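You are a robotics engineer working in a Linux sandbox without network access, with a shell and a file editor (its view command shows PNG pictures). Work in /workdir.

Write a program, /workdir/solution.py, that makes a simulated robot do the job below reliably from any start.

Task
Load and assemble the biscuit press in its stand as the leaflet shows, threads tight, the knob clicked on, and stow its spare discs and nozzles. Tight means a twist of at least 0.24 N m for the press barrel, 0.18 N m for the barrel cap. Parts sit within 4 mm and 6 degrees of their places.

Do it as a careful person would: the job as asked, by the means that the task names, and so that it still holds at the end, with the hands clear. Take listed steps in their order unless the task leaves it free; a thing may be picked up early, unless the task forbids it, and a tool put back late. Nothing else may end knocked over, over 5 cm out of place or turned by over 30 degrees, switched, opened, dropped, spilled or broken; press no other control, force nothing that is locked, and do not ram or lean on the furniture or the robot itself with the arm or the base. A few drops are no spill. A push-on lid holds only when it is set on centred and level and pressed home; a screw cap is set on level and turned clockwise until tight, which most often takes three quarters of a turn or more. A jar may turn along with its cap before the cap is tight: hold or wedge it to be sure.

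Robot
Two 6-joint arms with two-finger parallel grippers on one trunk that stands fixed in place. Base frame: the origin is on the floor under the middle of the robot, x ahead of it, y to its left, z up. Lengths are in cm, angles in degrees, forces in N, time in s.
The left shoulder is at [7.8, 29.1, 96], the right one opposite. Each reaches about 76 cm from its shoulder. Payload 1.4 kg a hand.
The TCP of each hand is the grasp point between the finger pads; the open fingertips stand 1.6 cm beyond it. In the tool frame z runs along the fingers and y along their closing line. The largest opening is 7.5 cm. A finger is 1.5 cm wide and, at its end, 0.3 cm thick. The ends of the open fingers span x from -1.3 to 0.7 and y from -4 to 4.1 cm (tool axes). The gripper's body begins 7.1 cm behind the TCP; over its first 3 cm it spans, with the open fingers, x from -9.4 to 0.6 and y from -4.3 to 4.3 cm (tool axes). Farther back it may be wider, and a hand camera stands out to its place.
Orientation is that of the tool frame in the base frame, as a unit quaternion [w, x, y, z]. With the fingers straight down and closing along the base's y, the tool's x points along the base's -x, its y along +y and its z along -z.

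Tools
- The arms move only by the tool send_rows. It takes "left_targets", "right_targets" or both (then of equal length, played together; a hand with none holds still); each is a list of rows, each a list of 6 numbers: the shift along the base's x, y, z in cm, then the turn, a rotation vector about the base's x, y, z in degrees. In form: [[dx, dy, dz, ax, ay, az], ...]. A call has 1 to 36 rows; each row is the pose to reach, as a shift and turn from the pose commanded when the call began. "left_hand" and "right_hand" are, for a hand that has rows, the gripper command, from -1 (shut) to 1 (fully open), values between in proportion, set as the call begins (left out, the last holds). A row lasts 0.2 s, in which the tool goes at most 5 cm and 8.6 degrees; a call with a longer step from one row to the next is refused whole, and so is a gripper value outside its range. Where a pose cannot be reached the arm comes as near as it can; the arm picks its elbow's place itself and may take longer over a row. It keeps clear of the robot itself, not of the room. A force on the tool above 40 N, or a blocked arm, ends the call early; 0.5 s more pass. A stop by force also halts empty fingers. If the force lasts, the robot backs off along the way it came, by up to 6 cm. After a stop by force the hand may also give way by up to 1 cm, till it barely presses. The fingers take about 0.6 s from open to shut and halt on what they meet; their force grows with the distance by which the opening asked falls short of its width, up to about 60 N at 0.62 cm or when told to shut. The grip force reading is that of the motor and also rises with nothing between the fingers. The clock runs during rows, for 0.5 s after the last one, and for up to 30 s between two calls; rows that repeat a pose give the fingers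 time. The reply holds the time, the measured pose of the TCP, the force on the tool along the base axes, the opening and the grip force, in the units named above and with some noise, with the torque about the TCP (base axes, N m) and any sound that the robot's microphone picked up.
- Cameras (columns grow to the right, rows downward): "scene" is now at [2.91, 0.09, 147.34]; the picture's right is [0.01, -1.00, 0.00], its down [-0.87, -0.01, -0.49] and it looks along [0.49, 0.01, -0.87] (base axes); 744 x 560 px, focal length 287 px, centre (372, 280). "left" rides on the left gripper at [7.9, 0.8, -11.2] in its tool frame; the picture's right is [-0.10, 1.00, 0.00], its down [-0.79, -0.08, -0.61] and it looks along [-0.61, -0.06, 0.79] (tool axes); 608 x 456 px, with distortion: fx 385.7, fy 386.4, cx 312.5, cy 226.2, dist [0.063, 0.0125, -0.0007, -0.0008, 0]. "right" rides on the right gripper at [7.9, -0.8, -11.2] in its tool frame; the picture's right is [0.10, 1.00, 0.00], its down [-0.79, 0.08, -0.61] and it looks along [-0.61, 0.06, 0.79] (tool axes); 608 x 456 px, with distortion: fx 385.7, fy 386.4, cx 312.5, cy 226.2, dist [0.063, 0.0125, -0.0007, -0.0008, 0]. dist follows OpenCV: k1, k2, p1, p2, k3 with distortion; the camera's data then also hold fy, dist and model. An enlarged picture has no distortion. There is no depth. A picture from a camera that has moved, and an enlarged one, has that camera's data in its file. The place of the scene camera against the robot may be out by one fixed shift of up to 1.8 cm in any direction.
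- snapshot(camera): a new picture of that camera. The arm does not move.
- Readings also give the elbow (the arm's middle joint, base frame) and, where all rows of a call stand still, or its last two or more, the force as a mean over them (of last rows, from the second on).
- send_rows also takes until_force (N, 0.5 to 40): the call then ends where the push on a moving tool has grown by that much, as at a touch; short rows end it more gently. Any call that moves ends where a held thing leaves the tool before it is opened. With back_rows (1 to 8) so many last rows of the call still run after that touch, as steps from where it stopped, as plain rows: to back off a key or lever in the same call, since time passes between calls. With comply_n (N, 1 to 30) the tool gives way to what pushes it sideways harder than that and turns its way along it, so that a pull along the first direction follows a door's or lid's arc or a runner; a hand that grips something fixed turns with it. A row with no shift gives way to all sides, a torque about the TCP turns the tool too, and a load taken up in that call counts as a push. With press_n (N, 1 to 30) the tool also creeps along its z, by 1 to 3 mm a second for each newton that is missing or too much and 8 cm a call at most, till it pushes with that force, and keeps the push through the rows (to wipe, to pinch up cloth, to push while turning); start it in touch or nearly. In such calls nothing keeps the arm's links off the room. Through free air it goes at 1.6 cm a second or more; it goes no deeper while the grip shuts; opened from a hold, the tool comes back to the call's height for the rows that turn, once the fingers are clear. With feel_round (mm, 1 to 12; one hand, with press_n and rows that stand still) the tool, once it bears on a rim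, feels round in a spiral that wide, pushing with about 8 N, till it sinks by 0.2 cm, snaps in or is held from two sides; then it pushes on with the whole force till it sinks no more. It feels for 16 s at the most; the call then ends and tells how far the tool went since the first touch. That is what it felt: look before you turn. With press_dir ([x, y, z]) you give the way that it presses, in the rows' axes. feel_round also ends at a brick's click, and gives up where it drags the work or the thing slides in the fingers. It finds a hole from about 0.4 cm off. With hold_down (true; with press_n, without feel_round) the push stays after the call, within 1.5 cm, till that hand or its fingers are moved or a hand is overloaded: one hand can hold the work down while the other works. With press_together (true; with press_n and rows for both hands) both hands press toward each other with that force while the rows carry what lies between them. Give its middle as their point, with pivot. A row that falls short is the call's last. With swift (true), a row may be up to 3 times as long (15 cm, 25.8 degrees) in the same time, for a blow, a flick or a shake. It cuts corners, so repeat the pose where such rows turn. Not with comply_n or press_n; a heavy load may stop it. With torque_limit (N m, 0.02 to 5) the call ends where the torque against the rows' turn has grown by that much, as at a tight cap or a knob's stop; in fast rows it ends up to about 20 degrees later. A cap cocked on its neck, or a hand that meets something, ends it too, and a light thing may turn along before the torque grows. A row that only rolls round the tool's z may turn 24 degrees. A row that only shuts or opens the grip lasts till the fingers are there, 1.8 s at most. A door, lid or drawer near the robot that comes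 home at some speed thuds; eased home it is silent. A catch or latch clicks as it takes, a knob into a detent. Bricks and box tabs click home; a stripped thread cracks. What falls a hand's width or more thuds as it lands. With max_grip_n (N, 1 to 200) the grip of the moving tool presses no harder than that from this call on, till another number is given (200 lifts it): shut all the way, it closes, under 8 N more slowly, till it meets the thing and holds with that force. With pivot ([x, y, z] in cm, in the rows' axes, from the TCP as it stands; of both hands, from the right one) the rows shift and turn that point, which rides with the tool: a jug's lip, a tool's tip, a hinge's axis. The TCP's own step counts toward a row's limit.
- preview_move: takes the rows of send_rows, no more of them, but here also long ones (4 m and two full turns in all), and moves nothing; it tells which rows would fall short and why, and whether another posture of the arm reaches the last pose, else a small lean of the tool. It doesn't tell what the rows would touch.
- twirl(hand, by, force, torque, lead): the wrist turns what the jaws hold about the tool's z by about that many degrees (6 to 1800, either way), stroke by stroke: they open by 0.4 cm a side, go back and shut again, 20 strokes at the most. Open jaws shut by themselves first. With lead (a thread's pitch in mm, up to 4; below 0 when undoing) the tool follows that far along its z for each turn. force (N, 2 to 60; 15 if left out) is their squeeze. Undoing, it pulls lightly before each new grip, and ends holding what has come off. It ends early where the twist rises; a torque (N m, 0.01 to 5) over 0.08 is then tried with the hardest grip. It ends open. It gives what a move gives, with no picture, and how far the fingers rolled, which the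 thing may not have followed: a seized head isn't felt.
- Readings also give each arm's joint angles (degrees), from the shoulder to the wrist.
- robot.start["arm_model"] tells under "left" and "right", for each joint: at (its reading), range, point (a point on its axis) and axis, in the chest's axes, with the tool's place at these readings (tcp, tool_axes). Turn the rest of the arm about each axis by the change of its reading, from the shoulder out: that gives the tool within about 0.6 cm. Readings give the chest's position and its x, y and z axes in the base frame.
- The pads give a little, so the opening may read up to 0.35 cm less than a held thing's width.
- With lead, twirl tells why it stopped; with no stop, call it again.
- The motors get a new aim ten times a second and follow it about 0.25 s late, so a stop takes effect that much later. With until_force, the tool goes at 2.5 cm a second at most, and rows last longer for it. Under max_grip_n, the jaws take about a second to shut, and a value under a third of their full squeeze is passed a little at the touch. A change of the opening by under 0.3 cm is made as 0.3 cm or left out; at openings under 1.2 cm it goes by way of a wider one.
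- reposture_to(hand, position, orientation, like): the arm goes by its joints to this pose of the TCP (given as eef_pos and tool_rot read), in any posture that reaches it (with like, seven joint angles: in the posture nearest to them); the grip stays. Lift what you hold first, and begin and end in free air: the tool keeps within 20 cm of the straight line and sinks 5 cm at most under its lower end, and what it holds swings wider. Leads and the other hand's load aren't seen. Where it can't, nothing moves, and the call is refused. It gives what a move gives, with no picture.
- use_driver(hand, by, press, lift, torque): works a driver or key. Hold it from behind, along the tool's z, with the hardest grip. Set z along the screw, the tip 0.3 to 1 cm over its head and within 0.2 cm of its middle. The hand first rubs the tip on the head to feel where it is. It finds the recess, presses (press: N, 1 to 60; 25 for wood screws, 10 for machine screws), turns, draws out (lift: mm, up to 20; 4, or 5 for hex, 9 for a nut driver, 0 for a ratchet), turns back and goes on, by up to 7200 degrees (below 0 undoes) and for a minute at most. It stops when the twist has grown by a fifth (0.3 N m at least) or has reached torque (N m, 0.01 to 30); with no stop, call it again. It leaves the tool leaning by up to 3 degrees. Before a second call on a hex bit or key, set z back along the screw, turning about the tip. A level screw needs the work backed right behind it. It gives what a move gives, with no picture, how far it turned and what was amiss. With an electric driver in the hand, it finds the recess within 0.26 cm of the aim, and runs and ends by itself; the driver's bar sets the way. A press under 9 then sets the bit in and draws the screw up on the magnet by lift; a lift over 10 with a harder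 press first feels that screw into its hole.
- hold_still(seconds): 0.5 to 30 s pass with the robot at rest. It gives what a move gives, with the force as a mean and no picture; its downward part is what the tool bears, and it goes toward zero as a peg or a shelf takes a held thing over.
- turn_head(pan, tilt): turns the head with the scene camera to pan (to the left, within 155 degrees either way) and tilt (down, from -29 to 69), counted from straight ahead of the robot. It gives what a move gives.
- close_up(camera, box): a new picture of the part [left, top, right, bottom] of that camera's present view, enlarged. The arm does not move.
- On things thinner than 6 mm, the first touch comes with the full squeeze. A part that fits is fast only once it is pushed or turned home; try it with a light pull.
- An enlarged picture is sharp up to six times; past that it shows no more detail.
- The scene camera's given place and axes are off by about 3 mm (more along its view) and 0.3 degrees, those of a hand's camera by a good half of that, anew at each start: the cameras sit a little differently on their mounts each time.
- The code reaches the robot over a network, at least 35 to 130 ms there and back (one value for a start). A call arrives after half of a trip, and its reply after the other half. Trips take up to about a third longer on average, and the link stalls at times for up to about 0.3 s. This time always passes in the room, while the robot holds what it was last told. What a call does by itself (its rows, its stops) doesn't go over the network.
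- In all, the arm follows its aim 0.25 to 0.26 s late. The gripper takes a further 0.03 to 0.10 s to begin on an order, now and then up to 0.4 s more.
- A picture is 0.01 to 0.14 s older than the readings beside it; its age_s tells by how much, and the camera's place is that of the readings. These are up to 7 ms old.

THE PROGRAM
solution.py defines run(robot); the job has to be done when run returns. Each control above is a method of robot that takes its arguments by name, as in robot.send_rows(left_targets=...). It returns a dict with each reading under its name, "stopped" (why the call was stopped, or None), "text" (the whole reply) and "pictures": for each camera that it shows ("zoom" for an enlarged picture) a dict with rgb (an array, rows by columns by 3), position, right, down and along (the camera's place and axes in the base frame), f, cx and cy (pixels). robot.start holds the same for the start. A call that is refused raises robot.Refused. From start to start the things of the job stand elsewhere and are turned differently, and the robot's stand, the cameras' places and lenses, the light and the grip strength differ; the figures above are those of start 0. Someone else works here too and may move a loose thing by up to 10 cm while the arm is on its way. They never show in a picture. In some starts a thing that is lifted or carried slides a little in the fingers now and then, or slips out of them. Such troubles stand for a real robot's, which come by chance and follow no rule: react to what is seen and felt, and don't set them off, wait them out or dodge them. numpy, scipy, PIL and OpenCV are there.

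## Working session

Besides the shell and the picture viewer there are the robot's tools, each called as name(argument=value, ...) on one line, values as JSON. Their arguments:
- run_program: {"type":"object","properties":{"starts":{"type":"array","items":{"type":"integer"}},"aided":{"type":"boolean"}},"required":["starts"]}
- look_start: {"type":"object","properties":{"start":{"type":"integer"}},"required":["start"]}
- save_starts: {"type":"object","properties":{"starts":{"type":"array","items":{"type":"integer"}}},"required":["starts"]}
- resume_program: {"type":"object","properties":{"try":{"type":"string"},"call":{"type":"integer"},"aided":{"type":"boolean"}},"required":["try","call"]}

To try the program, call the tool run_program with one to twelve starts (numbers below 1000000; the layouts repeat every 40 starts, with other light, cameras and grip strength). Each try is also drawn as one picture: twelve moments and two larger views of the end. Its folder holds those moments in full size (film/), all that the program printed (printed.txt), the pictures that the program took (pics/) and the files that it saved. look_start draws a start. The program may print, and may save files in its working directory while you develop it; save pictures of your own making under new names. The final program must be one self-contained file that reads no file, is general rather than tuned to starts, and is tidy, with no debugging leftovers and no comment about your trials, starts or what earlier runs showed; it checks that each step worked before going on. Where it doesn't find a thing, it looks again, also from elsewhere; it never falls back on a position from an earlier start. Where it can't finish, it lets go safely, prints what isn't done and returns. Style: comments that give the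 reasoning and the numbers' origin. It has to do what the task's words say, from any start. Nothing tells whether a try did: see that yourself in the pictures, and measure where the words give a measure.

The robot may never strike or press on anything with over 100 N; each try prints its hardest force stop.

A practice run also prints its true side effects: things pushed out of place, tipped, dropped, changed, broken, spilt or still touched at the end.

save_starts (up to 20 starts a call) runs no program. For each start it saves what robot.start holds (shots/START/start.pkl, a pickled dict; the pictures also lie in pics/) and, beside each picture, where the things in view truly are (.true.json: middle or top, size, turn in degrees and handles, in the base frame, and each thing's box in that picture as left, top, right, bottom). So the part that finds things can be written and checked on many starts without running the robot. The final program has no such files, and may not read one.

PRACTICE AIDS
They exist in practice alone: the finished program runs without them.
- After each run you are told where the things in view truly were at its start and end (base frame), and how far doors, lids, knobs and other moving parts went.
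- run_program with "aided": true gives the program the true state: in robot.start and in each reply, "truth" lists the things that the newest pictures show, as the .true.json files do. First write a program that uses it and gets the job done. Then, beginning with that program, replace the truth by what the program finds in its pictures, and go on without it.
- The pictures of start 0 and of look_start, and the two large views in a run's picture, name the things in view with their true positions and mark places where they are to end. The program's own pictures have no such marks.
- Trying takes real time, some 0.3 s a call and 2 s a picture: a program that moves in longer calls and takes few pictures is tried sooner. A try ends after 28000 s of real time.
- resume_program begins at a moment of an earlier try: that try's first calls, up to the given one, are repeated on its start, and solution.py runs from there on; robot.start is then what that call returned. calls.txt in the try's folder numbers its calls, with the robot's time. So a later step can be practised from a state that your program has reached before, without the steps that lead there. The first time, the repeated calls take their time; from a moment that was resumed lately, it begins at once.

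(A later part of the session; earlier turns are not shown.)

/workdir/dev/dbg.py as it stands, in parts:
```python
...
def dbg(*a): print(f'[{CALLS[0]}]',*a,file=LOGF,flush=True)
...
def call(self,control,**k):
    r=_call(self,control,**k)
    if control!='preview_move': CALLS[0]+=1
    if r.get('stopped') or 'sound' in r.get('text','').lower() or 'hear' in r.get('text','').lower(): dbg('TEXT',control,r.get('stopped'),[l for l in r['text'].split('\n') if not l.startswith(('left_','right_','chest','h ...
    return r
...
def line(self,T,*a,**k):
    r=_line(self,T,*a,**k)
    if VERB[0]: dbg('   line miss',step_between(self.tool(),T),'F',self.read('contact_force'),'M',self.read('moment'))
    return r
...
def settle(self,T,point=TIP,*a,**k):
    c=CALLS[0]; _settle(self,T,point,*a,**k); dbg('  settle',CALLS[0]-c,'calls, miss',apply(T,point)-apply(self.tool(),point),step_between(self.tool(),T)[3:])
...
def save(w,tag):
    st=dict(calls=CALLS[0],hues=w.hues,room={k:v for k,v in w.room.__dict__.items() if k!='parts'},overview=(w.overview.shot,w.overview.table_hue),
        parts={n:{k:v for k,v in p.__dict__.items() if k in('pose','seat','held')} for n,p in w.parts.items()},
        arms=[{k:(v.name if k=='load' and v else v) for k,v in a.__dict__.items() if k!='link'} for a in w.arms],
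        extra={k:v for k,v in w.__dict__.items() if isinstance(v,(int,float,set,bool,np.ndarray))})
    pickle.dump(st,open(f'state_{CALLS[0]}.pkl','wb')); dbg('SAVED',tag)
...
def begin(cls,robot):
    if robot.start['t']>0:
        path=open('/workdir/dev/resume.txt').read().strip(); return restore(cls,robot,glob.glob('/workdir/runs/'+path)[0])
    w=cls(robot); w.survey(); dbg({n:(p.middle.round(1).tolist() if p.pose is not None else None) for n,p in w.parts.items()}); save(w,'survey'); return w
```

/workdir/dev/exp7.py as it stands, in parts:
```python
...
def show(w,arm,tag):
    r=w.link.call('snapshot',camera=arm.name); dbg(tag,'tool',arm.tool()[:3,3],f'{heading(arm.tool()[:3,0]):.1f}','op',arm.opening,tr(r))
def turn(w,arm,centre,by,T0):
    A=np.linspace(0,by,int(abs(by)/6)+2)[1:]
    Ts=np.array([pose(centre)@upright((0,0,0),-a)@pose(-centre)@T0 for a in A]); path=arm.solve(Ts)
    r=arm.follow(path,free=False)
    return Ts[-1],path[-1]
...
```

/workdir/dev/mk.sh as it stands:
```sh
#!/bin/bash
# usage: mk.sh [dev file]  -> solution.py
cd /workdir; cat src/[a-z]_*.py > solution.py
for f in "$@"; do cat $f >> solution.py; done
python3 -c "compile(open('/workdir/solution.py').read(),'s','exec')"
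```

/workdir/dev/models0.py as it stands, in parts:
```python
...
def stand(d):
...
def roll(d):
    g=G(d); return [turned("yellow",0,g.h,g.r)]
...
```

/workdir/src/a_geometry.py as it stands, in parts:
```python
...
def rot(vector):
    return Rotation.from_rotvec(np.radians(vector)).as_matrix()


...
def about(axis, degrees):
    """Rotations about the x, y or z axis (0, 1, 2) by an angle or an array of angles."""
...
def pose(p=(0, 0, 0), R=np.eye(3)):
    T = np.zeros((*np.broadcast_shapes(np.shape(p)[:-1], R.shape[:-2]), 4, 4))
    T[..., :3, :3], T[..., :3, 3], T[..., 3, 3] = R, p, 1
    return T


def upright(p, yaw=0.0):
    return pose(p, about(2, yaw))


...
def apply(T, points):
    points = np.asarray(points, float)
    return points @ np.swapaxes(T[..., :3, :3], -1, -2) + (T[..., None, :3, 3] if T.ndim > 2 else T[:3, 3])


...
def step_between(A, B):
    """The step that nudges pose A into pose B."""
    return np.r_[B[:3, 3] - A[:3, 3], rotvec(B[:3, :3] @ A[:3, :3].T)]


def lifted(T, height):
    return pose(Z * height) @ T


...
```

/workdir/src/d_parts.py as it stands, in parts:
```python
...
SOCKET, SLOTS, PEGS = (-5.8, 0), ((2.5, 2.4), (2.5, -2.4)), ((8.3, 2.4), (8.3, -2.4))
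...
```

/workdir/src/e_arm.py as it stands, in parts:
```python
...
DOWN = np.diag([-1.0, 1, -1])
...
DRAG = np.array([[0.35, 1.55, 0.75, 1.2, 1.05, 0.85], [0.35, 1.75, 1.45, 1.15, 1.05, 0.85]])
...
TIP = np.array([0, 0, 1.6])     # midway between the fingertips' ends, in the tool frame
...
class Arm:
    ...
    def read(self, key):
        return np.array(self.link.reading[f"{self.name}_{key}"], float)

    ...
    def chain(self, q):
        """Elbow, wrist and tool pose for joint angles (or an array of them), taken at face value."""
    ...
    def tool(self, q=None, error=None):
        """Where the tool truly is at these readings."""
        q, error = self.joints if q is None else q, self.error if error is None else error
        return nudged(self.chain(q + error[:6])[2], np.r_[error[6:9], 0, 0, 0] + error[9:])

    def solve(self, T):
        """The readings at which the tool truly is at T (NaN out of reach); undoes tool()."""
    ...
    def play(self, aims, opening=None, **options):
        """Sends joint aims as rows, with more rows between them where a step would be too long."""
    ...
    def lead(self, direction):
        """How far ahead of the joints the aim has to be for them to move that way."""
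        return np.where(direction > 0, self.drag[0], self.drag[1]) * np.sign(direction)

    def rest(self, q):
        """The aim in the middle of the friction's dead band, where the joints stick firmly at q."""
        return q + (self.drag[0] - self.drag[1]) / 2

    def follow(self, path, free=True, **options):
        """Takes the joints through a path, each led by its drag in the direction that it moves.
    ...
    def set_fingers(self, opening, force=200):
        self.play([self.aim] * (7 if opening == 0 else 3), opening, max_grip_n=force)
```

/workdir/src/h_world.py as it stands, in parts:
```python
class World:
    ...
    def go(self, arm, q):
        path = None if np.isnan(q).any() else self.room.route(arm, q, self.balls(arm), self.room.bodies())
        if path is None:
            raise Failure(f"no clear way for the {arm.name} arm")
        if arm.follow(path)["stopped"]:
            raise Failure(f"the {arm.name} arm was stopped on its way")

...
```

```bash
cd /workdir && python3 - <<'E'
s=open('dev/exp7.py').read()
s=s[:s.index('def turn(')]+'''
def jac(arm,q):
    T=arm.chain(q)[2]; J=np.array([step_between(T,arm.chain(q+0.01*e)[2]) for e in np.eye(6)]).T*100
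    return J*np.r_[[np.degrees(0.01)]*3,1,1,1][:,None]
def run(robot):
    w=begin(Handler,robot); P=w.parts; arm=w.arms[0]; b=P['barrel']
    try:
        rng=np.random.default_rng(0); D=[];Tq=[]
        for k in range(10):
            arm.play([arm.rest(arm.joints)+rng.uniform(-.7,.7,6)*DRAG.mean(0)]*8); q=arm.joints
            D.append(arm.aim-q); Tq.append(jac(arm,q).T@np.r_[arm.read('contact_force'),arm.read('moment')])
        D=np.array(D);Tq=np.array(Tq); fit=np.array([np.polyfit(D[:,j],Tq[:,j],1) for j in range(6)]); dbg('K Nm/deg',fit[:,0].round(3).tolist(),'offs',fit[:,1],'res',(Tq-D*fit[:,0]-fit[:,1]).std(0))
        K=-fit[:,0]
        T0=arm.tool(); centre=(w.stand.pose@pose((*SOCKET,3.0)))[:3,3]; T0=pose(np.r_[centre[:2]-T0[:2,3],0])@T0
        def T(a): return pose(centre)@upright((0,0,0),-a)@pose(-centre)@T0
        arm.follow(arm.solve(np.array([T(a) for a in np.linspace(0,-150,12)[1:]]))); at=-150
        arm.settle(T(at)); arm.set_fingers(0,45); save(w,'gripped'); prev=arm.joints
        for step in [0,15,15]+[3]*14:
            at+=step; q=arm.solve(T(at)); aim=q+arm.lead(np.sign(q-prev))*(step>0)+jac(arm,q).T@np.r_[0,0,-15,0,0,0]/K; prev=q
            r=arm.play([(aim+arm.aim)/2]+[aim]*4)
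            dbg(at+150,'lag',(q-arm.joints),'miss',step_between(arm.tool(),T(at))[:3],'F',arm.read('contact_force'),'M',arm.read('moment'))
            if at%9==0: show(w,arm,'  ')
        arm.play([arm.rest(arm.joints)]); arm.set_fingers(5.4,25); show(w,arm,'open')
        arm.line(lifted(arm.tool(),5)); q=arm.joints; T1=arm.chain(arm.aim)[2]; qq=Rotation.from_matrix(T1[:3,:3]).as_quat()
        w.link.call('send_rows',left_targets=[[0.7,0.5,0.6,1,0,2]])
        r=w.link.call('reposture_to',hand='left',position=T1[:3,3].tolist(),orientation=np.roll(qq,1).tolist())
        arm.play([arm.aim]*8); dbg('after reposture: aim-q',arm.aim-arm.joints,'by torque',(jac(arm,arm.joints).T@np.r_[arm.read('contact_force'),arm.read('moment')]-fit[:,1])/fit[:,0])
    except Exception: dbg(traceback.format_exc())
'''
open('dev/exp8.py','w').write(s)
E
dev/mk.sh dev/dbg.py dev/exp8.py;  echo '019_*/state_237.pkl' > dev/resume.txt
```

```text
(no output)
```

resume_program(try="019_start9", call=237, aided=true)

```text
start 9: the program ran to its end; ended at 506 s after 45 calls; force stops 0; side effects: none; picture: runs/020_start9/film.png
truly, at the start (base frame, cm): press stand middle [44.6, -1.9, 74.9], turned -80.0 degrees; six-sided end ring middle [29.5, 21.8, 73.8], turned 70.0 degrees; pattern disc middle [42.0, -18.1, 75.4], turned -87.0 degrees; pattern disc middle [44.4, -25.3, 76.4], turned -87.0 degrees; pattern disc middle [40.1, -25.5, 76.4], turned -87.0 degrees; chilled dough roll middle [29.1, 10.0, 75.9], turned 93.0 degrees; plunger middle [47.8, 24.3, 77.6], turned 13.0 degrees; piping nozzle middle [30.6, -7.6, 74.9], turned -70.0 degrees; piping nozzle middle [25.8, -15.2, 74.9], turned 140.0 degrees; press barrel middle [40.6, 19.6, 75.3],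 turned 91.0 degrees; barrel cap middle [31.3, 34.1, 73.7], turned 106.0 degrees; plunger knob middle [33.6, 0.5, 74.4], turned -49.0 degrees; saucer middle [29.1, 10.0, 73.6], turned 93.0 degrees; drying block middle [42.2, -21.9, 74.4], turned -87.0 degrees; pineapple biscuit middle [33.2, 48.6, 74.5], turned 170.0 degrees; pineapple biscuit middle [27.3, 48.6, 74.5], turned -70.0 degrees
truly, at the end (base frame, cm): press stand middle [44.5, -1.9, 74.9], turned -80.0 degrees; six-sided end ring middle [45.8, -9.2, 78.4], turned -174.0 degrees; pattern disc middle [45.7, -9.0, 78.3], turned 54.0 degrees; pattern disc middle [44.4, -25.3, 76.4], turned -87.0 degrees; pattern disc middle [40.1, -25.5, 76.4], turned -87.0 degrees; chilled dough roll middle [29.1, 10.0, 75.9], turned 93.0 degrees; plunger middle [47.8, 24.3, 77.6], turned 13.0 degrees; piping nozzle middle [30.6, -7.6, 74.9], turned -70.0 degrees; piping nozzle middle [25.8, -15.2, 74.9], turned 140.0 degrees; press barrel middle [47.4, -13.7, 77.0], turned -33.0 degrees; barrel cap middle [31.3, 34.1, 73.7], turned 106.0 degrees; plunger knob middle [33.6, 0.5, 74.4], turned -49.0 degrees; leaflet middle [63.8, -1.4, 86.3], turned -89.0 degrees; drying block middle [42.2, -21.9, 74.4], turned -87.0 degrees; saucer middle [29.1, 10.0, 73.6], turned 93.0 degrees
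```

```bash
cd /workdir && cat runs/020_start9/dbg.txt | grep -v 'SAVED\|fingers\|settle' | cut -c1-400 | tr -s ' '
```

```text
[247] K Nm/deg [0.267, -0.296, -0.519, 0.184, -0.116, -0.03] offs [ 0.02 -0.14 0.03 -0.01 0.02 -0.02] res [0.3 0.26 0.35 0.33 0.09 0.07]
[257] TEXT send_rows stopped in row 6 (left hand): the arm was blocked; the commanded pose is now the measured one ["left joints allow a turn about the tool's z of: [190.0, -40.0]", 'stops so far: 1', 'stopped in row 6 (left hand): the arm was blocked; the commanded pose is now the measured one']
[257] 0 lag [ 0.44 -1.57 0.04 0. 1.67 0.32] miss [ 0.3 -0.02 1.02] F [-0.3 0.2 6.5] M [ 0.02 -0.21 -0.05]
[258] 15 lag [ 2.32 -5.97 8.38 -6.55 5.04 1.51] miss [-0.32 -0.34 0.51] F [-4. 3.3 2.1] M [ 0.12 -0.32 0.07]
[259] tool [44.86 3.88 85.77] -152.7 op 4.3 tand[44.6, -1.9, 74.9]y-80t0 ring[43.6, 3.8, 76.2]y-23t4 rrel[43.9, 3.9, 81.2]y162t4
[260] 30 lag [ 4.4 -11.68 18.7 -12.82 8.97 2.49] miss [-1.04 -0.64 0.41] F [-18.2 11.8 8.6] M [ 0.25 -0.65 -0.05]
[261] 33 lag [ 4.83 -11.31 18.04 -12.39 9.72 1.12] miss [-1.09 -0.67 0.36] F [-5. 4.8 6.1] M [ 0.2 -0.46 0.03]
[262] tool [45.63 4.22 85.93] -167.9 op 4.3 tand[44.6, -1.9, 74.9]y-80t0 ring[43.6, 3.8, 76.5]y-22t10 rrel[44.3, 4.3, 81.4]y147t10
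[263] 36 lag [ 5.26 -11.06 17.51 -12.17 10.37 0.25] miss [-1.09 -0.79 0.34] F [-0.4 2.7 6.5] M [ 0.17 -0.47 0.03]
[264] 39 lag [ 5.6 -10.53 16.22 -11.68 11.33 -0.41] miss [-0.9 -0.83 0.36] F [0.9 2.2 6.7] M [ 0.3 -0.42 0.05]
[265] 42 lag [ 5.95 -10.03 14.98 -11.31 12.39 -0.86] miss [-0.68 -0.89 0.36] F [1.4 2.4 8. ] M [ 0.38 -0.47 0.05]
[266] tool [45.21 4.44 85.93] -173.9 op 4.3 tand[44.6, -1.9, 74.9]y-80t0 ring[43.4, 3.7, 76.5]y-24t10 rrel[44.0, 4.3, 81.4]y142t10
[267] 45 lag [ 6.2 -9.55 13.99 -10.77 13.84 -1.41] miss [-0.51 -0.7 0.28] F [1.1 1.7 4.5] M [ 0.21 -0.34 -0.01]
[268] 48 lag [ 6.66 -9.21 13.06 -10.35 15. -2.04] miss [-0.42 -0.74 0.29] F [2.4 1.4 7.6] M [ 0.28 -0.4 0.03]
[269] 51 lag [ 7.03 -8.7 11.69 -10.06 16.76 -2.78] miss [-0.06 -0.64 0.23] F [ 6.6 -0.2 8.1] M [ 0.18 -0.31 0.05]
[270] tool [44.6 4.19 86.06] 179.7 op 4.3 tand[44.6, -1.9, 74.9]y-80t0 ring[42.8, 2.9, 76.7]y-33t13 rrel[43.4, 3.8, 81.6]y137t13
[271] 54 lag [ 7.3 -8.23 10.59 -9.51 17.53 -3.81] miss [ 0.06 -0.61 0.26] F [1.1 0.7 5.5] M [ 0.1 -0.32 0.05]
[272] 57 lag [ 7.67 -8. 9.76 -9.1 19.39 -4.13] miss [ 0.25 -0.44 0.23] F [ 7.8 -0.9 9.3] M [ 0.11 -0.33 0.06]
[273] 60 lag [ 8.05 -7.11 7.71 -7.93 20.45 -5.25] miss [ 0.4 -0.42 0.28] F [-0.5 3.2 6.6] M [ 0.04 -0.32 0.03]
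[274] tool [44.14 3.97 86. ] 173.9 op 4.3 tand[44.6, -1.9, 74.9]y-80t0 ring[42.3, 2.1, 76.9]y-46t16 rrel[42.9, 3.3, 81.7]y133t16
[275] 63 lag [ 8.33 -7.17 7.75 -8. 21.21 -5.97] miss [ 0.44 -0.39 0.26] F [ 7.7 -0.1 10.5] M [ 0.04 -0.31 0.08]
[276] 66 lag [ 8.62 -6.67 6.58 -7.72 22.88 -6.39] miss [ 0.76 -0.25 0.16] F [ 6. -0.3 10.5] M [ 0.06 -0.3 0.06]
[277] 69 lag [ 8.9 -6.53 5.91 -7.68 24.04 -6.6 ] miss [ 1.01 -0.25 0.18] F [3.6 0.4 8.4] M [-0.04 -0.33 0.08]
[278] tool [43.52 3.79 86.1 ] 167.0 op 4.3 tand[44.5, -1.9, 74.9]y-80t0 ring[41.4, 1.3, 77.2]y-62t21 rrel[42.2, 2.9, 81.9]y128t21
[279] 72 lag [ 9.19 -6.03 4.13 -8.39 26.41 -7.71] miss [ 1.94 -0.15 -0.01] F [ 9. -0.9 13.7] M [ 0. -0.38 0.09]
[281] TEXT send_rows None ["left joints allow a turn about the tool's z of: [160.0, -80.0]", 'heard: thud', 'stops so far: 1']
[282] open tool [47.76 -2.29 97.95] -177.8 op 5.38 tand[44.5, -1.9, 74.9]y-80t0 ring[45.8, -9.2, 78.4]y-174t106 rrel[47.4, -13.7, 77.0]y-33t106
[282] Traceback (most recent call last):
 File "solution.py", line 1457, in run
 arm.line(lifted(arm.tool(),5)); q=arm.joints; T1=arm.chain(arm.aim)[2]; qq=Rotation.from_matrix(T1[:3,:3]).as_quat()
 ~~~~~~~~^^^^^^^^^^^^^^^^^^^^^^
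 File "solution.py", line 1396, in line
 r=_line(self,T,*a,**k)
 File "solution.py", line 789, in line
 raise Failure(f"the {self.name} arm cannot reach that far")
<run_path>.Failure: the left arm cannot reach that far
```

```bash
cd /workdir && cat > dev/exp9.py <<'E'
def jac(arm,q):
    T=arm.chain(q)[2]; J=np.array([step_between(T@pose(TIP),arm.chain(q+0.01*e)[2]@pose(TIP)) for e in np.eye(6)]).T*100
    return J*np.r_[[np.degrees(0.01)]*3,1,1,1][:,None]
def run(robot):
    w=begin(Handler,robot); P=w.parts; arm=w.arms[0]; out=[]
    try:
        K=np.array([1.4,1.4,1.4,0.5,0.175,0.175]); arm.line(lifted(arm.tool(),8)); arm.set_fingers(0,30)
        for xy,tilt in (((40,30),(0,0,0)),((40,30),(0,-30,0)),((40,30),(25,0,0)),((38,30),(0,15,0))):
            R=rot(tilt)@about(2,180-120)@DOWN; T=pose(np.r_[xy,w.room.table]-R@TIP,R)
            w.go(arm,arm.solve(lifted(T,3))); arm.line(lifted(T,0.5)); arm.line(lifted(T,-0.6),0.2,free=False); q=arm.joints
            dbg('touch height',apply(arm.tool(),TIP)[2]-w.room.table)
            for f in (8,16,24,32):
                aim=q+jac(arm,q).T@np.r_[0,0,-f,0,0,0]/K; r=arm.play(list(np.linspace(arm.aim,aim,4)[1:])+[aim]*6)
                dbg(f,'aim-q',arm.aim-arm.joints,'moved',arm.joints-q,'F',arm.read('contact_force'),'M',arm.read('moment'))
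                out.append((arm.aim-arm.joints,arm.joints-q,jac(arm,arm.joints),arm.read('contact_force')))
                if r['stopped']: arm.aim=arm.joints; break
            arm.play([arm.rest(arm.joints)]*2); arm.line(lifted(T,3))
        q=arm.joints; T1=arm.chain(arm.aim)[2]; qq=Rotation.from_matrix(T1[:3,:3]).as_quat()
        r=w.link.call('reposture_to',hand='left',position=T1[:3,3].tolist(),orientation=np.roll(qq,1).tolist()); dbg(r['text'][-300:],arm.joints-q)
    except Exception: dbg(traceback.format_exc())
    pickle.dump(out,open('k.pkl','wb'))
E
sed -i 's/((40,30),/((38,22),/g; s/((38,30),/((38,22),/' dev/exp9.py; dev/mk.sh dev/dbg.py dev/exp9.py
```

```text
(no output)
```

resume_program(try="019_start9", call=237, aided=true)

```text
start 9: the program ran to its end; ended at 525 s after 39 calls; force stops 0; side effects: none; picture: runs/021_start9/film.png
truly, at the start (base frame, cm): press stand middle [44.6, -1.9, 74.9], turned -80.0 degrees; six-sided end ring middle [29.5, 21.8, 73.8], turned 70.0 degrees; pattern disc middle [42.0, -18.1, 75.4], turned -87.0 degrees; pattern disc middle [44.4, -25.3, 76.4], turned -87.0 degrees; pattern disc middle [40.1, -25.5, 76.4], turned -87.0 degrees; chilled dough roll middle [29.1, 10.0, 75.9], turned 93.0 degrees; plunger middle [47.8, 24.3, 77.6], turned 13.0 degrees; piping nozzle middle [30.6, -7.6, 74.9], turned -70.0 degrees; piping nozzle middle [25.8, -15.2, 74.9], turned 140.0 degrees; press barrel middle [40.6, 19.6, 75.3], turned 91.0 degrees; barrel cap middle [31.3, 34.1, 73.7], turned 106.0 degrees; plunger knob middle [33.6, 0.5, 74.4], turned -49.0 degrees; saucer middle [29.1, 10.0, 73.6], turned 93.0 degrees; drying block middle [42.2, -21.9, 74.4], turned -87.0 degrees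; pineapple biscuit middle [33.2, 48.6, 74.5], turned 170.0 degrees; pineapple biscuit middle [27.3, 48.6, 74.5], turned -70.0 degrees
truly, at the end (base frame, cm): press stand middle [44.6, -1.9, 74.9], turned -80.0 degrees; six-sided end ring middle [43.5, 3.8, 76.0], turned -22.0 degrees; pattern disc middle [43.6, 3.7, 75.8], turned 54.0 degrees; pattern disc middle [44.4, -25.3, 76.4], turned -87.0 degrees; pattern disc middle [40.1, -25.5, 76.4], turned -87.0 degrees; chilled dough roll middle [29.1, 10.0, 75.9], turned 93.0 degrees; piping nozzle middle [30.6, -7.6, 74.9], turned -70.0 degrees; piping nozzle middle [25.8, -15.2, 74.9], turned 140.0 degrees; press barrel middle [43.5, 3.8, 81.0], turned 169.0 degrees; barrel cap middle [31.3, 34.1, 73.7], turned 106.0 degrees; plunger knob middle [33.6, 0.5, 74.4], turned -49.0 degrees; saucer middle [29.1, 10.0, 73.6], turned 93.0 degrees; tub lid middle [46.0, 54.5, 74.7], turned -90.0 degrees; biscuit sheet middle [30.3, 54.5, 73.4], turned -90.0 degrees; leaflet middle [63.8, -1.4, 86.3], turned -89.0 degrees; pineapple biscuit middle [33.2, 60.4, 74.5], turned 90.0 degrees
```

```bash
cd /workdir && cat runs/021_start9/dbg.txt | grep -v 'SAVED\|fingers\|settle' | cut -c1-400 | tr -s ' '
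```

```text
[242] touch height -0.12767383482862726
[243] 8 aim-q [ 0. 1.72 0.89 -0.08 1.73 0. ] moved [ 0. 0. 0. 0. 0.2 -0.1] F [ 2.4 -0.2 7.3] M [ 0.01 0.09 -0.02]
[244] 16 aim-q [ 0. 3.25 1.79 -0.16 3.56 -0.1 ] moved [ 0. 0.2 0. 0. 0.3 -0.1] F [ 2. -0.5 13.8] M [-0.03 0.15 -0.04]
[245] 24 aim-q [ 0.1 4.77 2.68 -0.14 5.39 -0.2 ] moved [-0.1 0.4 0. -0.1 0.4 -0.1] F [ 1.6 -0.3 20.9] M [-0.07 0.05 0.01]
[246] 32 aim-q [ 0. 6.29 3.17 -0.12 7.21 -0.29] moved [ 0. 0.6 0.4 -0.2 0.5 -0.1] F [ 1. -1.3 26.7] M [-0.13 0.07 -0.04]
[251] touch height 0.09068677358273192
[252] 8 aim-q [ 0.2 1.81 0.85 1.96 1.12 -0.84] moved [-0.2 -0.1 0.3 0. 0. -0.1] F [-2.9 0.6 13.9] M [0.02 0.13 0.05]
[253] 16 aim-q [ 0.1 3.22 1.49 5.22 2.14 -1.78] moved [-0.1 0.2 0.8 -1.3 0.1 -0.1] F [-2.6 1.1 16.7] M [-0.04 0.05 0.02]
[254] 24 aim-q [ 0.1 4.73 2.34 7.17 3.25 -2.62] moved [-0.1 0.4 1.1 -1.3 0.1 -0.2] F [-4.6 0.8 23. ] M [-0.06 0.05 0.03]
[255] 32 aim-q [ 0.1 5.44 2.48 10.83 4.37 -3.26] moved [-0.1 1.4 2.1 -3. 0.1 -0.5] F [-3.1 1.6 28.4] M [-0.06 0.06 0.06]
[260] touch height 0.2044665331691249
[261] 8 aim-q [ 0.1 1.64 0.82 -0.63 -1.32 0.32] moved [-0.1 0.1 0. 0.1 -0.1 0. ] F [1.4 0.1 7.3] M [0.01 0.01 0.01]
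[262] 16 aim-q [ 0. 3.28 1.63 -1.07 -2.43 0.54] moved [ 0. 0.2 0. 0. -0.4 0.1] F [ 2.6 -0.2 11.6] M [ 0.03 0.08 -0.06]
[263] 24 aim-q [ 0. 4.81 2.35 -1.4 -3.75 0.86] moved [ 0. 0.4 0.1 -0.2 -0.5 0.1] F [ 1.7 0.4 18.5] M [ 0.05 0.05 -0.01]
[264] 32 aim-q [ 0. 6.45 3.06 -1.83 -5.07 1.08] moved [ 0. 0.5 0.2 -0.3 -0.6 0.2] F [ 1.4 0.6 25.9] M [ 0.04 -0.04 -0.04]
[269] touch height 0.0773854623918595
[270] 8 aim-q [ 0. 1.73 0.66 -1.14 1.92 0.25] moved [0. 0. 0. 0. 0.2 0.1] F [ 1. -0.3 5.8] M [ 0.02 -0.02 -0.04]
[271] 16 aim-q [ 0. 3.26 1.31 -1.98 3.93 0.6 ] moved [ 0. 0.2 0. -0.3 0.3 0.1] F [ 0. -0.9 11.2] M [ 0.04 -0.01 -0.02]
[272] 24 aim-q [ 0.1 4.79 1.97 -2.92 5.85 0.95] moved [-0.1 0.4 0. -0.5 0.5 0.1] F [ 1. -1.2 17.1] M [ 0.07 -0.01 -0.01]
[273] 32 aim-q [ 0. 6.42 2.62 -3.95 7.86 1.21] moved [ 0. 0.5 0. -0.6 0.6 0.2] F [ 3.3 -0.3 24.6] M [ 0.05 -0.11 -0.06]
[276] ight_moment: [0.02, 0.0, 0.03]
right_opening: 5.24
right_finger_force: 0.0
right_joint angles: [-45.2, -0.6, 0.0, 94.9, 80.3, 90.1, -0.3]
right_elbow: [7.21, -31.2, 122.38]
chest position: [0.0, -0.01, 96.01]
chest axes: [[1.0, 0.0, 0.0], [0.0, 1.0, 0.0], [0.0, 0.0, 1.0]]
head pan, tilt: [0.0, 58.0] [-0.1 0. 0. 0. 0. 0. ]
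```

```bash
cd /workdir && ls -la . src dev runs | head -120 && wc -l src/* dev/*.py && cat dev/mk.sh
```

```text
.:
total 116
drwxr-xr-x  9 agent agent  4096 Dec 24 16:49 .
drwxr-xr-x 22 root  root   4096 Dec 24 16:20 ..
drwxr-xr-x  2 agent agent  4096 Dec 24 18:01 dev
drwxr-xr-x  2 agent agent  4096 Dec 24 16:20 pics
drwxr-xr-x 24 agent agent  4096 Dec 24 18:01 runs
drwxr-xr-x 42 agent agent  4096 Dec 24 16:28 shots
-rw-r--r--  1 agent agent 77602 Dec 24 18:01 solution.py
drwxr-xr-x  2 agent agent  4096 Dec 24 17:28 src
drwxr-xr-x  3 agent agent  4096 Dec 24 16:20 start0
drwxr-xr-x  2 agent agent  4096 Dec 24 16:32 view

dev:
total 3232
drwxr-xr-x 2 agent agent    4096 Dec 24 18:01 .
drwxr-xr-x 9 agent agent    4096 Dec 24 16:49 ..
-rw-r--r-- 1 agent agent     762 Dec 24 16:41 an1.py
-rw-r--r-- 1 agent agent    1436 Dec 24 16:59 an10.py
-rw-r--r-- 1 agent agent     245 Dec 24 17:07 an11.py
-rw-r--r-- 1 agent agent     843 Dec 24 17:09 an12.py
-rw-r--r-- 1 agent agent    1067 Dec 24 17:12 an13.py
-rw-r--r-- 1 agent agent    1393 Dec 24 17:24 an14.py
-rw-r--r-- 1 agent agent    2334 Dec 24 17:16 an15.py
-rw-r--r-- 1 agent agent     704 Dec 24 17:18 an16.py
-rw-r--r-- 1 agent agent     715 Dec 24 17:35 an17.py
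-rw-r--r-- 1 agent agent    2815 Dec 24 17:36 an18.py
-rw-r--r-- 1 agent agent     445 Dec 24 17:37 an19.py
-rw-r--r-- 1 agent agent   12084 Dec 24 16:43 an2.pkl
-rw-r--r-- 1 agent agent     937 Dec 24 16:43 an2.py
-rw-r--r-- 1 agent agent     382 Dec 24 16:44 an3.py
-rw-r--r-- 1 agent agent   24402 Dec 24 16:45 an4.pkl
-rw-r--r-- 1 agent agent     904 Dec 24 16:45 an4.py
-rw-r--r-- 1 agent agent    1233 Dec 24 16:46 an5.py
-rw-r--r-- 1 agent agent    1182 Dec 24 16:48 an6.py
-rw-r--r-- 1 agent agent 3103626 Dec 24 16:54 an7.pkl
-rw-r--r-- 1 agent agent     642 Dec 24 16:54 an7.py
-rw-r--r-- 1 agent agent     638 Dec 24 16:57 an8.py
-rw-r--r-- 1 agent agent     798 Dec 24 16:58 an9.py
-rw-r--r-- 1 agent agent    2792 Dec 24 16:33 base0.py
-rw-r--r-- 1 agent agent    4179 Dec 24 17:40 dbg.py
-rw-r--r-- 1 agent agent    1362 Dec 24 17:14 draw.py
-rw-r--r-- 1 agent agent    2063 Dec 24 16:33 exp1.py
-rw-r--r-- 1 agent agent    3290 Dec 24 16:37 exp2.py
-rw-r--r-- 1 agent agent    2132 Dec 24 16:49 exp3.py
-rw-r--r-- 1 agent agent     773 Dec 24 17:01 exp4.py
-rw-r--r-- 1 agent agent    1514 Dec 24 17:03 exp5.py
-rw-r--r-- 1 agent agent    1322 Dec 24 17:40 exp6.py
-rw-r--r-- 1 agent agent    2230 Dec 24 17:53 exp7.py
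-rw-r--r-- 1 agent agent    2532 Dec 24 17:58 exp8.py
-rw-r--r-- 1 agent agent    1608 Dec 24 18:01 exp9.py
-rw-r--r-- 1 agent agent     930 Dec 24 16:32 kin0.py
-rw-r--r-- 1 agent agent    1035 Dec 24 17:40 lib.py
-rwxr-xr-x 1 agent agent     215 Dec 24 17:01 mk.sh
-rw-r--r-- 1 agent agent    2910 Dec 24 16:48 models0.py
-rw-r--r-- 1 agent agent     752 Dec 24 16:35 mont.py
-rw-r--r-- 1 agent agent     349 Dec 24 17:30 ov.py
-rw-r--r-- 1 agent agent      20 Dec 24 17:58 resume.txt

runs:
total 96
drwxr-xr-x 24 agent agent 4096 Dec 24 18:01 .
drwxr-xr-x  9 agent agent 4096 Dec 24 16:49 ..
drwxr-xr-x  3 agent agent 4096 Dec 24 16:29 003_start1
drwxr-xr-x  4 agent agent 4096 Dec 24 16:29 004_start0
drwxr-xr-x  4 agent agent 4096 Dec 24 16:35 005_start9
drwxr-xr-x  4 agent agent 4096 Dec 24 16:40 006_start9
drwxr-xr-x  4 agent agent 4096 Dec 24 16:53 007_start9
drwxr-xr-x  4 agent agent 4096 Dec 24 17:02 008_start0
drwxr-xr-x  4 agent agent 4096 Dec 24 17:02 008_start1
drwxr-xr-x  4 agent agent 4096 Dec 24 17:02 008_start2
drwxr-xr-x  4 agent agent 4096 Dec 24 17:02 008_start3
drwxr-xr-x  4 agent agent 4096 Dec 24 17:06 009_start9
drwxr-xr-x  5 agent agent 4096 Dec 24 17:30 010_start9
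drwxr-xr-x  5 agent agent 4096 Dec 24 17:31 011_start9
drwxr-xr-x  5 agent agent 4096 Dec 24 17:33 012_start9
drwxr-xr-x  5 agent agent 4096 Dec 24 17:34 013_start9
drwxr-xr-x  5 agent agent 4096 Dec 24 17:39 014_start9
drwxr-xr-x  5 agent agent 4096 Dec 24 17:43 015_start9
drwxr-xr-x  5 agent agent 4096 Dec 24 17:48 016_start9
drwxr-xr-x  5 agent agent 4096 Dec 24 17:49 017_start9
drwxr-xr-x  5 agent agent 4096 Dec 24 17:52 018_start9
drwxr-xr-x  5 agent agent 4096 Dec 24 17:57 019_start9
drwxr-xr-x  5 agent agent 4096 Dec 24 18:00 020_start9
drwxr-xr-x  5 agent agent 4096 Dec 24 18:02 021_start9

src:
total 104
drwxr-xr-x 2 agent agent  4096 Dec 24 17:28 .
drwxr-xr-x 9 agent agent  4096 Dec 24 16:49 ..
-rw-r--r-- 1 agent agent  2470 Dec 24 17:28 a_geometry.py
-rw-r--r-- 1 agent agent  5561 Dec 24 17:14 b_shapes.py
-rw-r--r-- 1 agent agent 16478 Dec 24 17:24 c_vision.py
-rw-r--r-- 1 agent agent  6770 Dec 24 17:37 d_parts.py
-rw-r--r-- 1 agent agent  9817 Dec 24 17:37 e_arm.py
-rw-r--r-- 1 agent agent  8348 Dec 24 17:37 f_plan.py
-rw-r--r-- 1 agent agent  5115 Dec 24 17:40 g_survey.py
-rw-r--r-- 1 agent agent  8988 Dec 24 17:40 h_world.py
-rw-r--r-- 1 agent agent  8268 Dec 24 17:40 i_handle.py
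    89 src/a_geometry.py
   111 src/b_shapes.py
   302 src/c_vision.py
   121 src/d_parts.py
   190 src/e_arm.py
   136 src/f_plan.py
    86 src/g_survey.py
   172 src/h_world.py
   149 src/i_handle.py
    14 dev/an1.py
    29 dev/an10.py
     6 dev/an11.py
    16 dev/an12.py
    18 dev/an13.py
    23 dev/an14.py
    37 dev/an15.py
    10 dev/an16.py
    14 dev/an17.py
    49 dev/an18.py
     8 dev/an19.py
    15 dev/an2.py
     6 dev/an3.py
    15 dev/an4.py
    26 dev/an5.py
    19 dev/an6.py
    15 dev/an7.py
    13 dev/an8.py
    15 dev/an9.py
    54 dev/base0.py
    73 dev/dbg.py
    19 dev/draw.py
    34 dev/exp1.py
    59 dev/exp2.py
    37 dev/exp3.py
    14 dev/exp4.py
    26 dev/exp5.py
    18 dev/exp6.py
    32 dev/exp7.py
    32 dev/exp8.py
    21 dev/exp9.py
    18 dev/kin0.py
    17 dev/lib.py
    50 dev/models0.py
    14 dev/mont.py
     7 dev/ov.py
  2229 total
#!/bin/bash
# usage: mk.sh [dev file]  -> solution.py
cd /workdir; cat src/[a-z]_*.py > solution.py
for f in "$@"; do cat $f >> solution.py; done
python3 -c "compile(open('/workdir/solution.py').read(),'s','exec')"
```

```bash
cd /workdir && cat src/a_geometry.py src/b_shapes.py
```

```text
import cv2
import numpy as np
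from scipy.linalg import block_diag
from scipy.ndimage import distance_transform_edt
from scipy.spatial import ConvexHull
from scipy.spatial.transform import Rotation

# ---------------------------------------------------------------------------
# Geometry. Lengths are in cm and angles in degrees; a pose is a 4 x 4 matrix.
# ---------------------------------------------------------------------------

X, Y, Z = np.eye(3)
norm = np.linalg.norm


def unit(v):
    return v / (norm(v, axis=-1, keepdims=True) + 1e-12)


def rot(vector):
    return Rotation.from_rotvec(np.radians(vector)).as_matrix()


def rotvec(R):
    return np.degrees(Rotation.from_matrix(R[:3, :3]).as_rotvec())


def about(axis, degrees):
    """Rotations about the x, y or z axis (0, 1, 2) by an angle or an array of angles."""
    c, s = np.cos(np.radians(degrees)), np.sin(np.radians(degrees))
    i, j = (axis + 1) % 3, (axis + 2) % 3
    R = np.zeros((*np.shape(degrees), 3, 3))
    R[..., axis, axis], R[..., i, i], R[..., j, j], R[..., j, i], R[..., i, j] = 1, c, c, s, -s
    return R


def pose(p=(0, 0, 0), R=np.eye(3)):
    T = np.zeros((*np.broadcast_shapes(np.shape(p)[:-1], R.shape[:-2]), 4, 4))
    T[..., :3, :3], T[..., :3, 3], T[..., 3, 3] = R, p, 1
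    return T


def upright(p, yaw=0.0):
    return pose(p, about(2, yaw))


def inv(T):
    return pose(-T[:3, :3].T @ T[:3, 3], T[:3, :3].T)


def apply(T, points):
    points = np.asarray(points, float)
    return points @ np.swapaxes(T[..., :3, :3], -1, -2) + (T[..., None, :3, 3] if T.ndim > 2 else T[:3, 3])


def nudged(T, step):
    """T shifted by step[:3] and turned about its own origin by the rotation vector step[3:]."""
    return pose(T[..., :3, 3] + step[:3], rot(step[3:]) @ T[..., :3, :3])


def step_between(A, B):
    """The step that nudges pose A into pose B."""
    return np.r_[B[:3, 3] - A[:3, 3], rotvec(B[:3, :3] @ A[:3, :3].T)]


def lifted(T, height):
    return pose(Z * height) @ T


def heading(v):
    return np.degrees(np.arctan2(v[1], v[0]))


def angle(a, b):
    return np.degrees(np.arccos(np.clip(unit(a) @ unit(b), -1, 1)))


def angle_from_down(directions):
    return np.degrees(np.arccos(np.clip(-directions[..., 2], -1, 1)))


def swing(a, b):
    """The least rotation that takes direction a to direction b."""
    return rot(unit(np.cross(a, b)) * angle(a, b))


def wrap(degrees, period=360.0):
    return (degrees + period / 2) % period - period / 2


# ---------------------------------------------------------------------------
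# Shapes. A part is a list of solids; a solid is a convex body, perhaps with a
# convex bore through it, and knows the edges that a camera can see of it.
# ---------------------------------------------------------------------------


class Solid:
    def __init__(self, material, planes, corners, bore=None):
        self.material, self.planes, self.corners, self.bore = material, planes, corners, bore
        self.middle = corners.mean(0)
        self.radius = norm(corners - self.middle, axis=1).max()
        self.lines, self.circles, self.flanks = [], [], []

    def hit(self, origin, rays):
        """Distance along each ray to this solid (inf for a miss) and the face's normal there."""
        enter, leave, face, _ = ray_span(self.planes, origin, rays)
        normal = self.planes[face, :3]
        if self.bore is not None:
            bore_in, bore_out, _, wall = ray_span(self.bore, origin, rays)
            inside = (bore_in < enter) & (enter < bore_out)
            enter = np.where(inside, bore_out, enter)
            normal = np.where(inside[:, None], -self.bore[wall, :3], normal)
        return np.where((enter < leave) & (enter > 0), enter, np.inf), normal


def ray_span(planes, origin, rays):
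    """Where rays enter and leave the convex body {x: n.x <= d}, and through which planes."""
    slope = rays @ planes[:, :3].T + 1e-12
    reach = (planes[:, 3] - planes[:, :3] @ origin) / slope
    enter, leave = np.where(slope < 0, reach, -1e9), np.where(slope > 0, reach, 1e9)
    return enter.max(1), leave.min(1), enter.argmax(1), leave.argmin(1)


def block(material, centre, size):
    centre, half = np.array(centre, float), np.array(size) / 2
    signs = np.array([(i, j, k) for i in (-1, 1) for j in (-1, 1) for k in (-1, 1)])
    planes = np.array([[*(s * a), s * a @ centre + a @ half] for a in np.eye(3) for s in (-1, 1)])
    solid = Solid(material, planes, centre + signs * half)
    solid.lines = [(solid.corners[i], solid.corners[j]) for i in range(8) for j in range(i)
                   if np.abs(signs[i] - signs[j]).sum() == 2]
    return solid


def ring_points(radius, z, count, at=(0, 0), phase=0.0):
    a = np.radians(phase + np.arange(count) * 360 / count)
    return np.c_[at[0] + radius * np.cos(a), at[1] + radius * np.sin(a), np.full(count, float(z))]


def turned(material, z0, z1, r0, r1=None, bore=0.0, at=(0, 0), sides=0, bore_sides=0, edges="bft"):
    """A cylinder or cone about z or, with sides, a prism with r0 from its axis to a flat.
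    edges names those worth fitting: b(ottom), f(lank), t(op)."""
    r1 = r0 if r1 is None else r1

    def walls(flats, low, high, scale):
        """Round walls are 24-sided ones that lie just within the solid, so they hide none of its edges."""
        scale = 1 if flats else scale
        n = ring_points(1, scale * (low - high) / (z1 - z0), flats or 24)
        return np.c_[n, scale * low + n[:, :2] @ at + n[:, 2] * z0] / norm(n[0])

    def corners(count, radius, z):
        return ring_points(radius / np.cos(np.pi / count), z, count, at, 180 / count)

    count = sides or 24
    planes = np.vstack([walls(sides, r0, r1, 0.99), [[0, 0, 1, z1], [0, 0, -1, -z0]]])
    solid = Solid(material, planes, np.vstack([corners(count, r0, z0), corners(count, r1, z1)]),
                  walls(bore_sides, bore, bore, 1) if bore else None)
    for key, z, outer in (("b", z0, r0), ("t", z1, r1)):
        for radius, flats in ((outer, sides), (bore, bore_sides)):
            if key in edges and flats and radius:
                points = corners(flats, radius, z)
                solid.lines += list(zip(points, np.roll(points, 1, 0)))
            elif key in edges and radius:
                solid.circles.append((np.array([*at, z]), radius))
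    if "f" in edges and sides:
        solid.lines += list(zip(corners(sides, r0, z0), corners(sides, r1, z1)))
    elif "f" in edges:
        solid.flanks.append((np.array([*at, z0]), r0, z1 - z0, r1))
    return solid


def hull(material, points):
    points = np.array(points, float)
    equations = np.unique(ConvexHull(points).equations.round(6), axis=0)
    return Solid(material, equations * [1, 1, 1, -1], points)


def edge_samples(solids, eye, spacing):
    """Points along all edges and outlines as seen from eye (in the part's frame), their tangents,
    and whether each lies on a smooth flank."""
    points, tangents, smooth = [], [], []
    for solid in solids:
        lines = [(a, b, False) for a, b in solid.lines]
        for foot, r0, height, r1 in solid.flanks:
            to_eye = eye - foot
            cosine = (r0 + (r1 - r0) * to_eye[2] / height) / norm(to_eye[:2])
            for side in (-1, 1) if abs(cosine) < 1 else ():
                out = rot(Z * (heading(to_eye) + side * np.degrees(np.arccos(cosine)))) @ X
                lines.append((foot + r0 * out, foot + r1 * out + height * Z, True))
        for a, b, flank in lines:
            count = int(norm(b - a) / spacing + 0.5)
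            points.append(a + np.outer((np.arange(count) + 0.5) / max(count, 1), b - a))
            tangents.append(np.tile(unit(b - a), (count, 1)))
            smooth += [flank] * count
        for centre, radius in solid.circles:
            out = ring_points(1, 0, max(16, int(2 * np.pi * radius / spacing)))
            points.append(centre + radius * out)
            tangents.append(np.cross(Z, out))
            smooth += [False] * len(out)
    return np.vstack(points), np.vstack(tangents), np.array(smooth)
```

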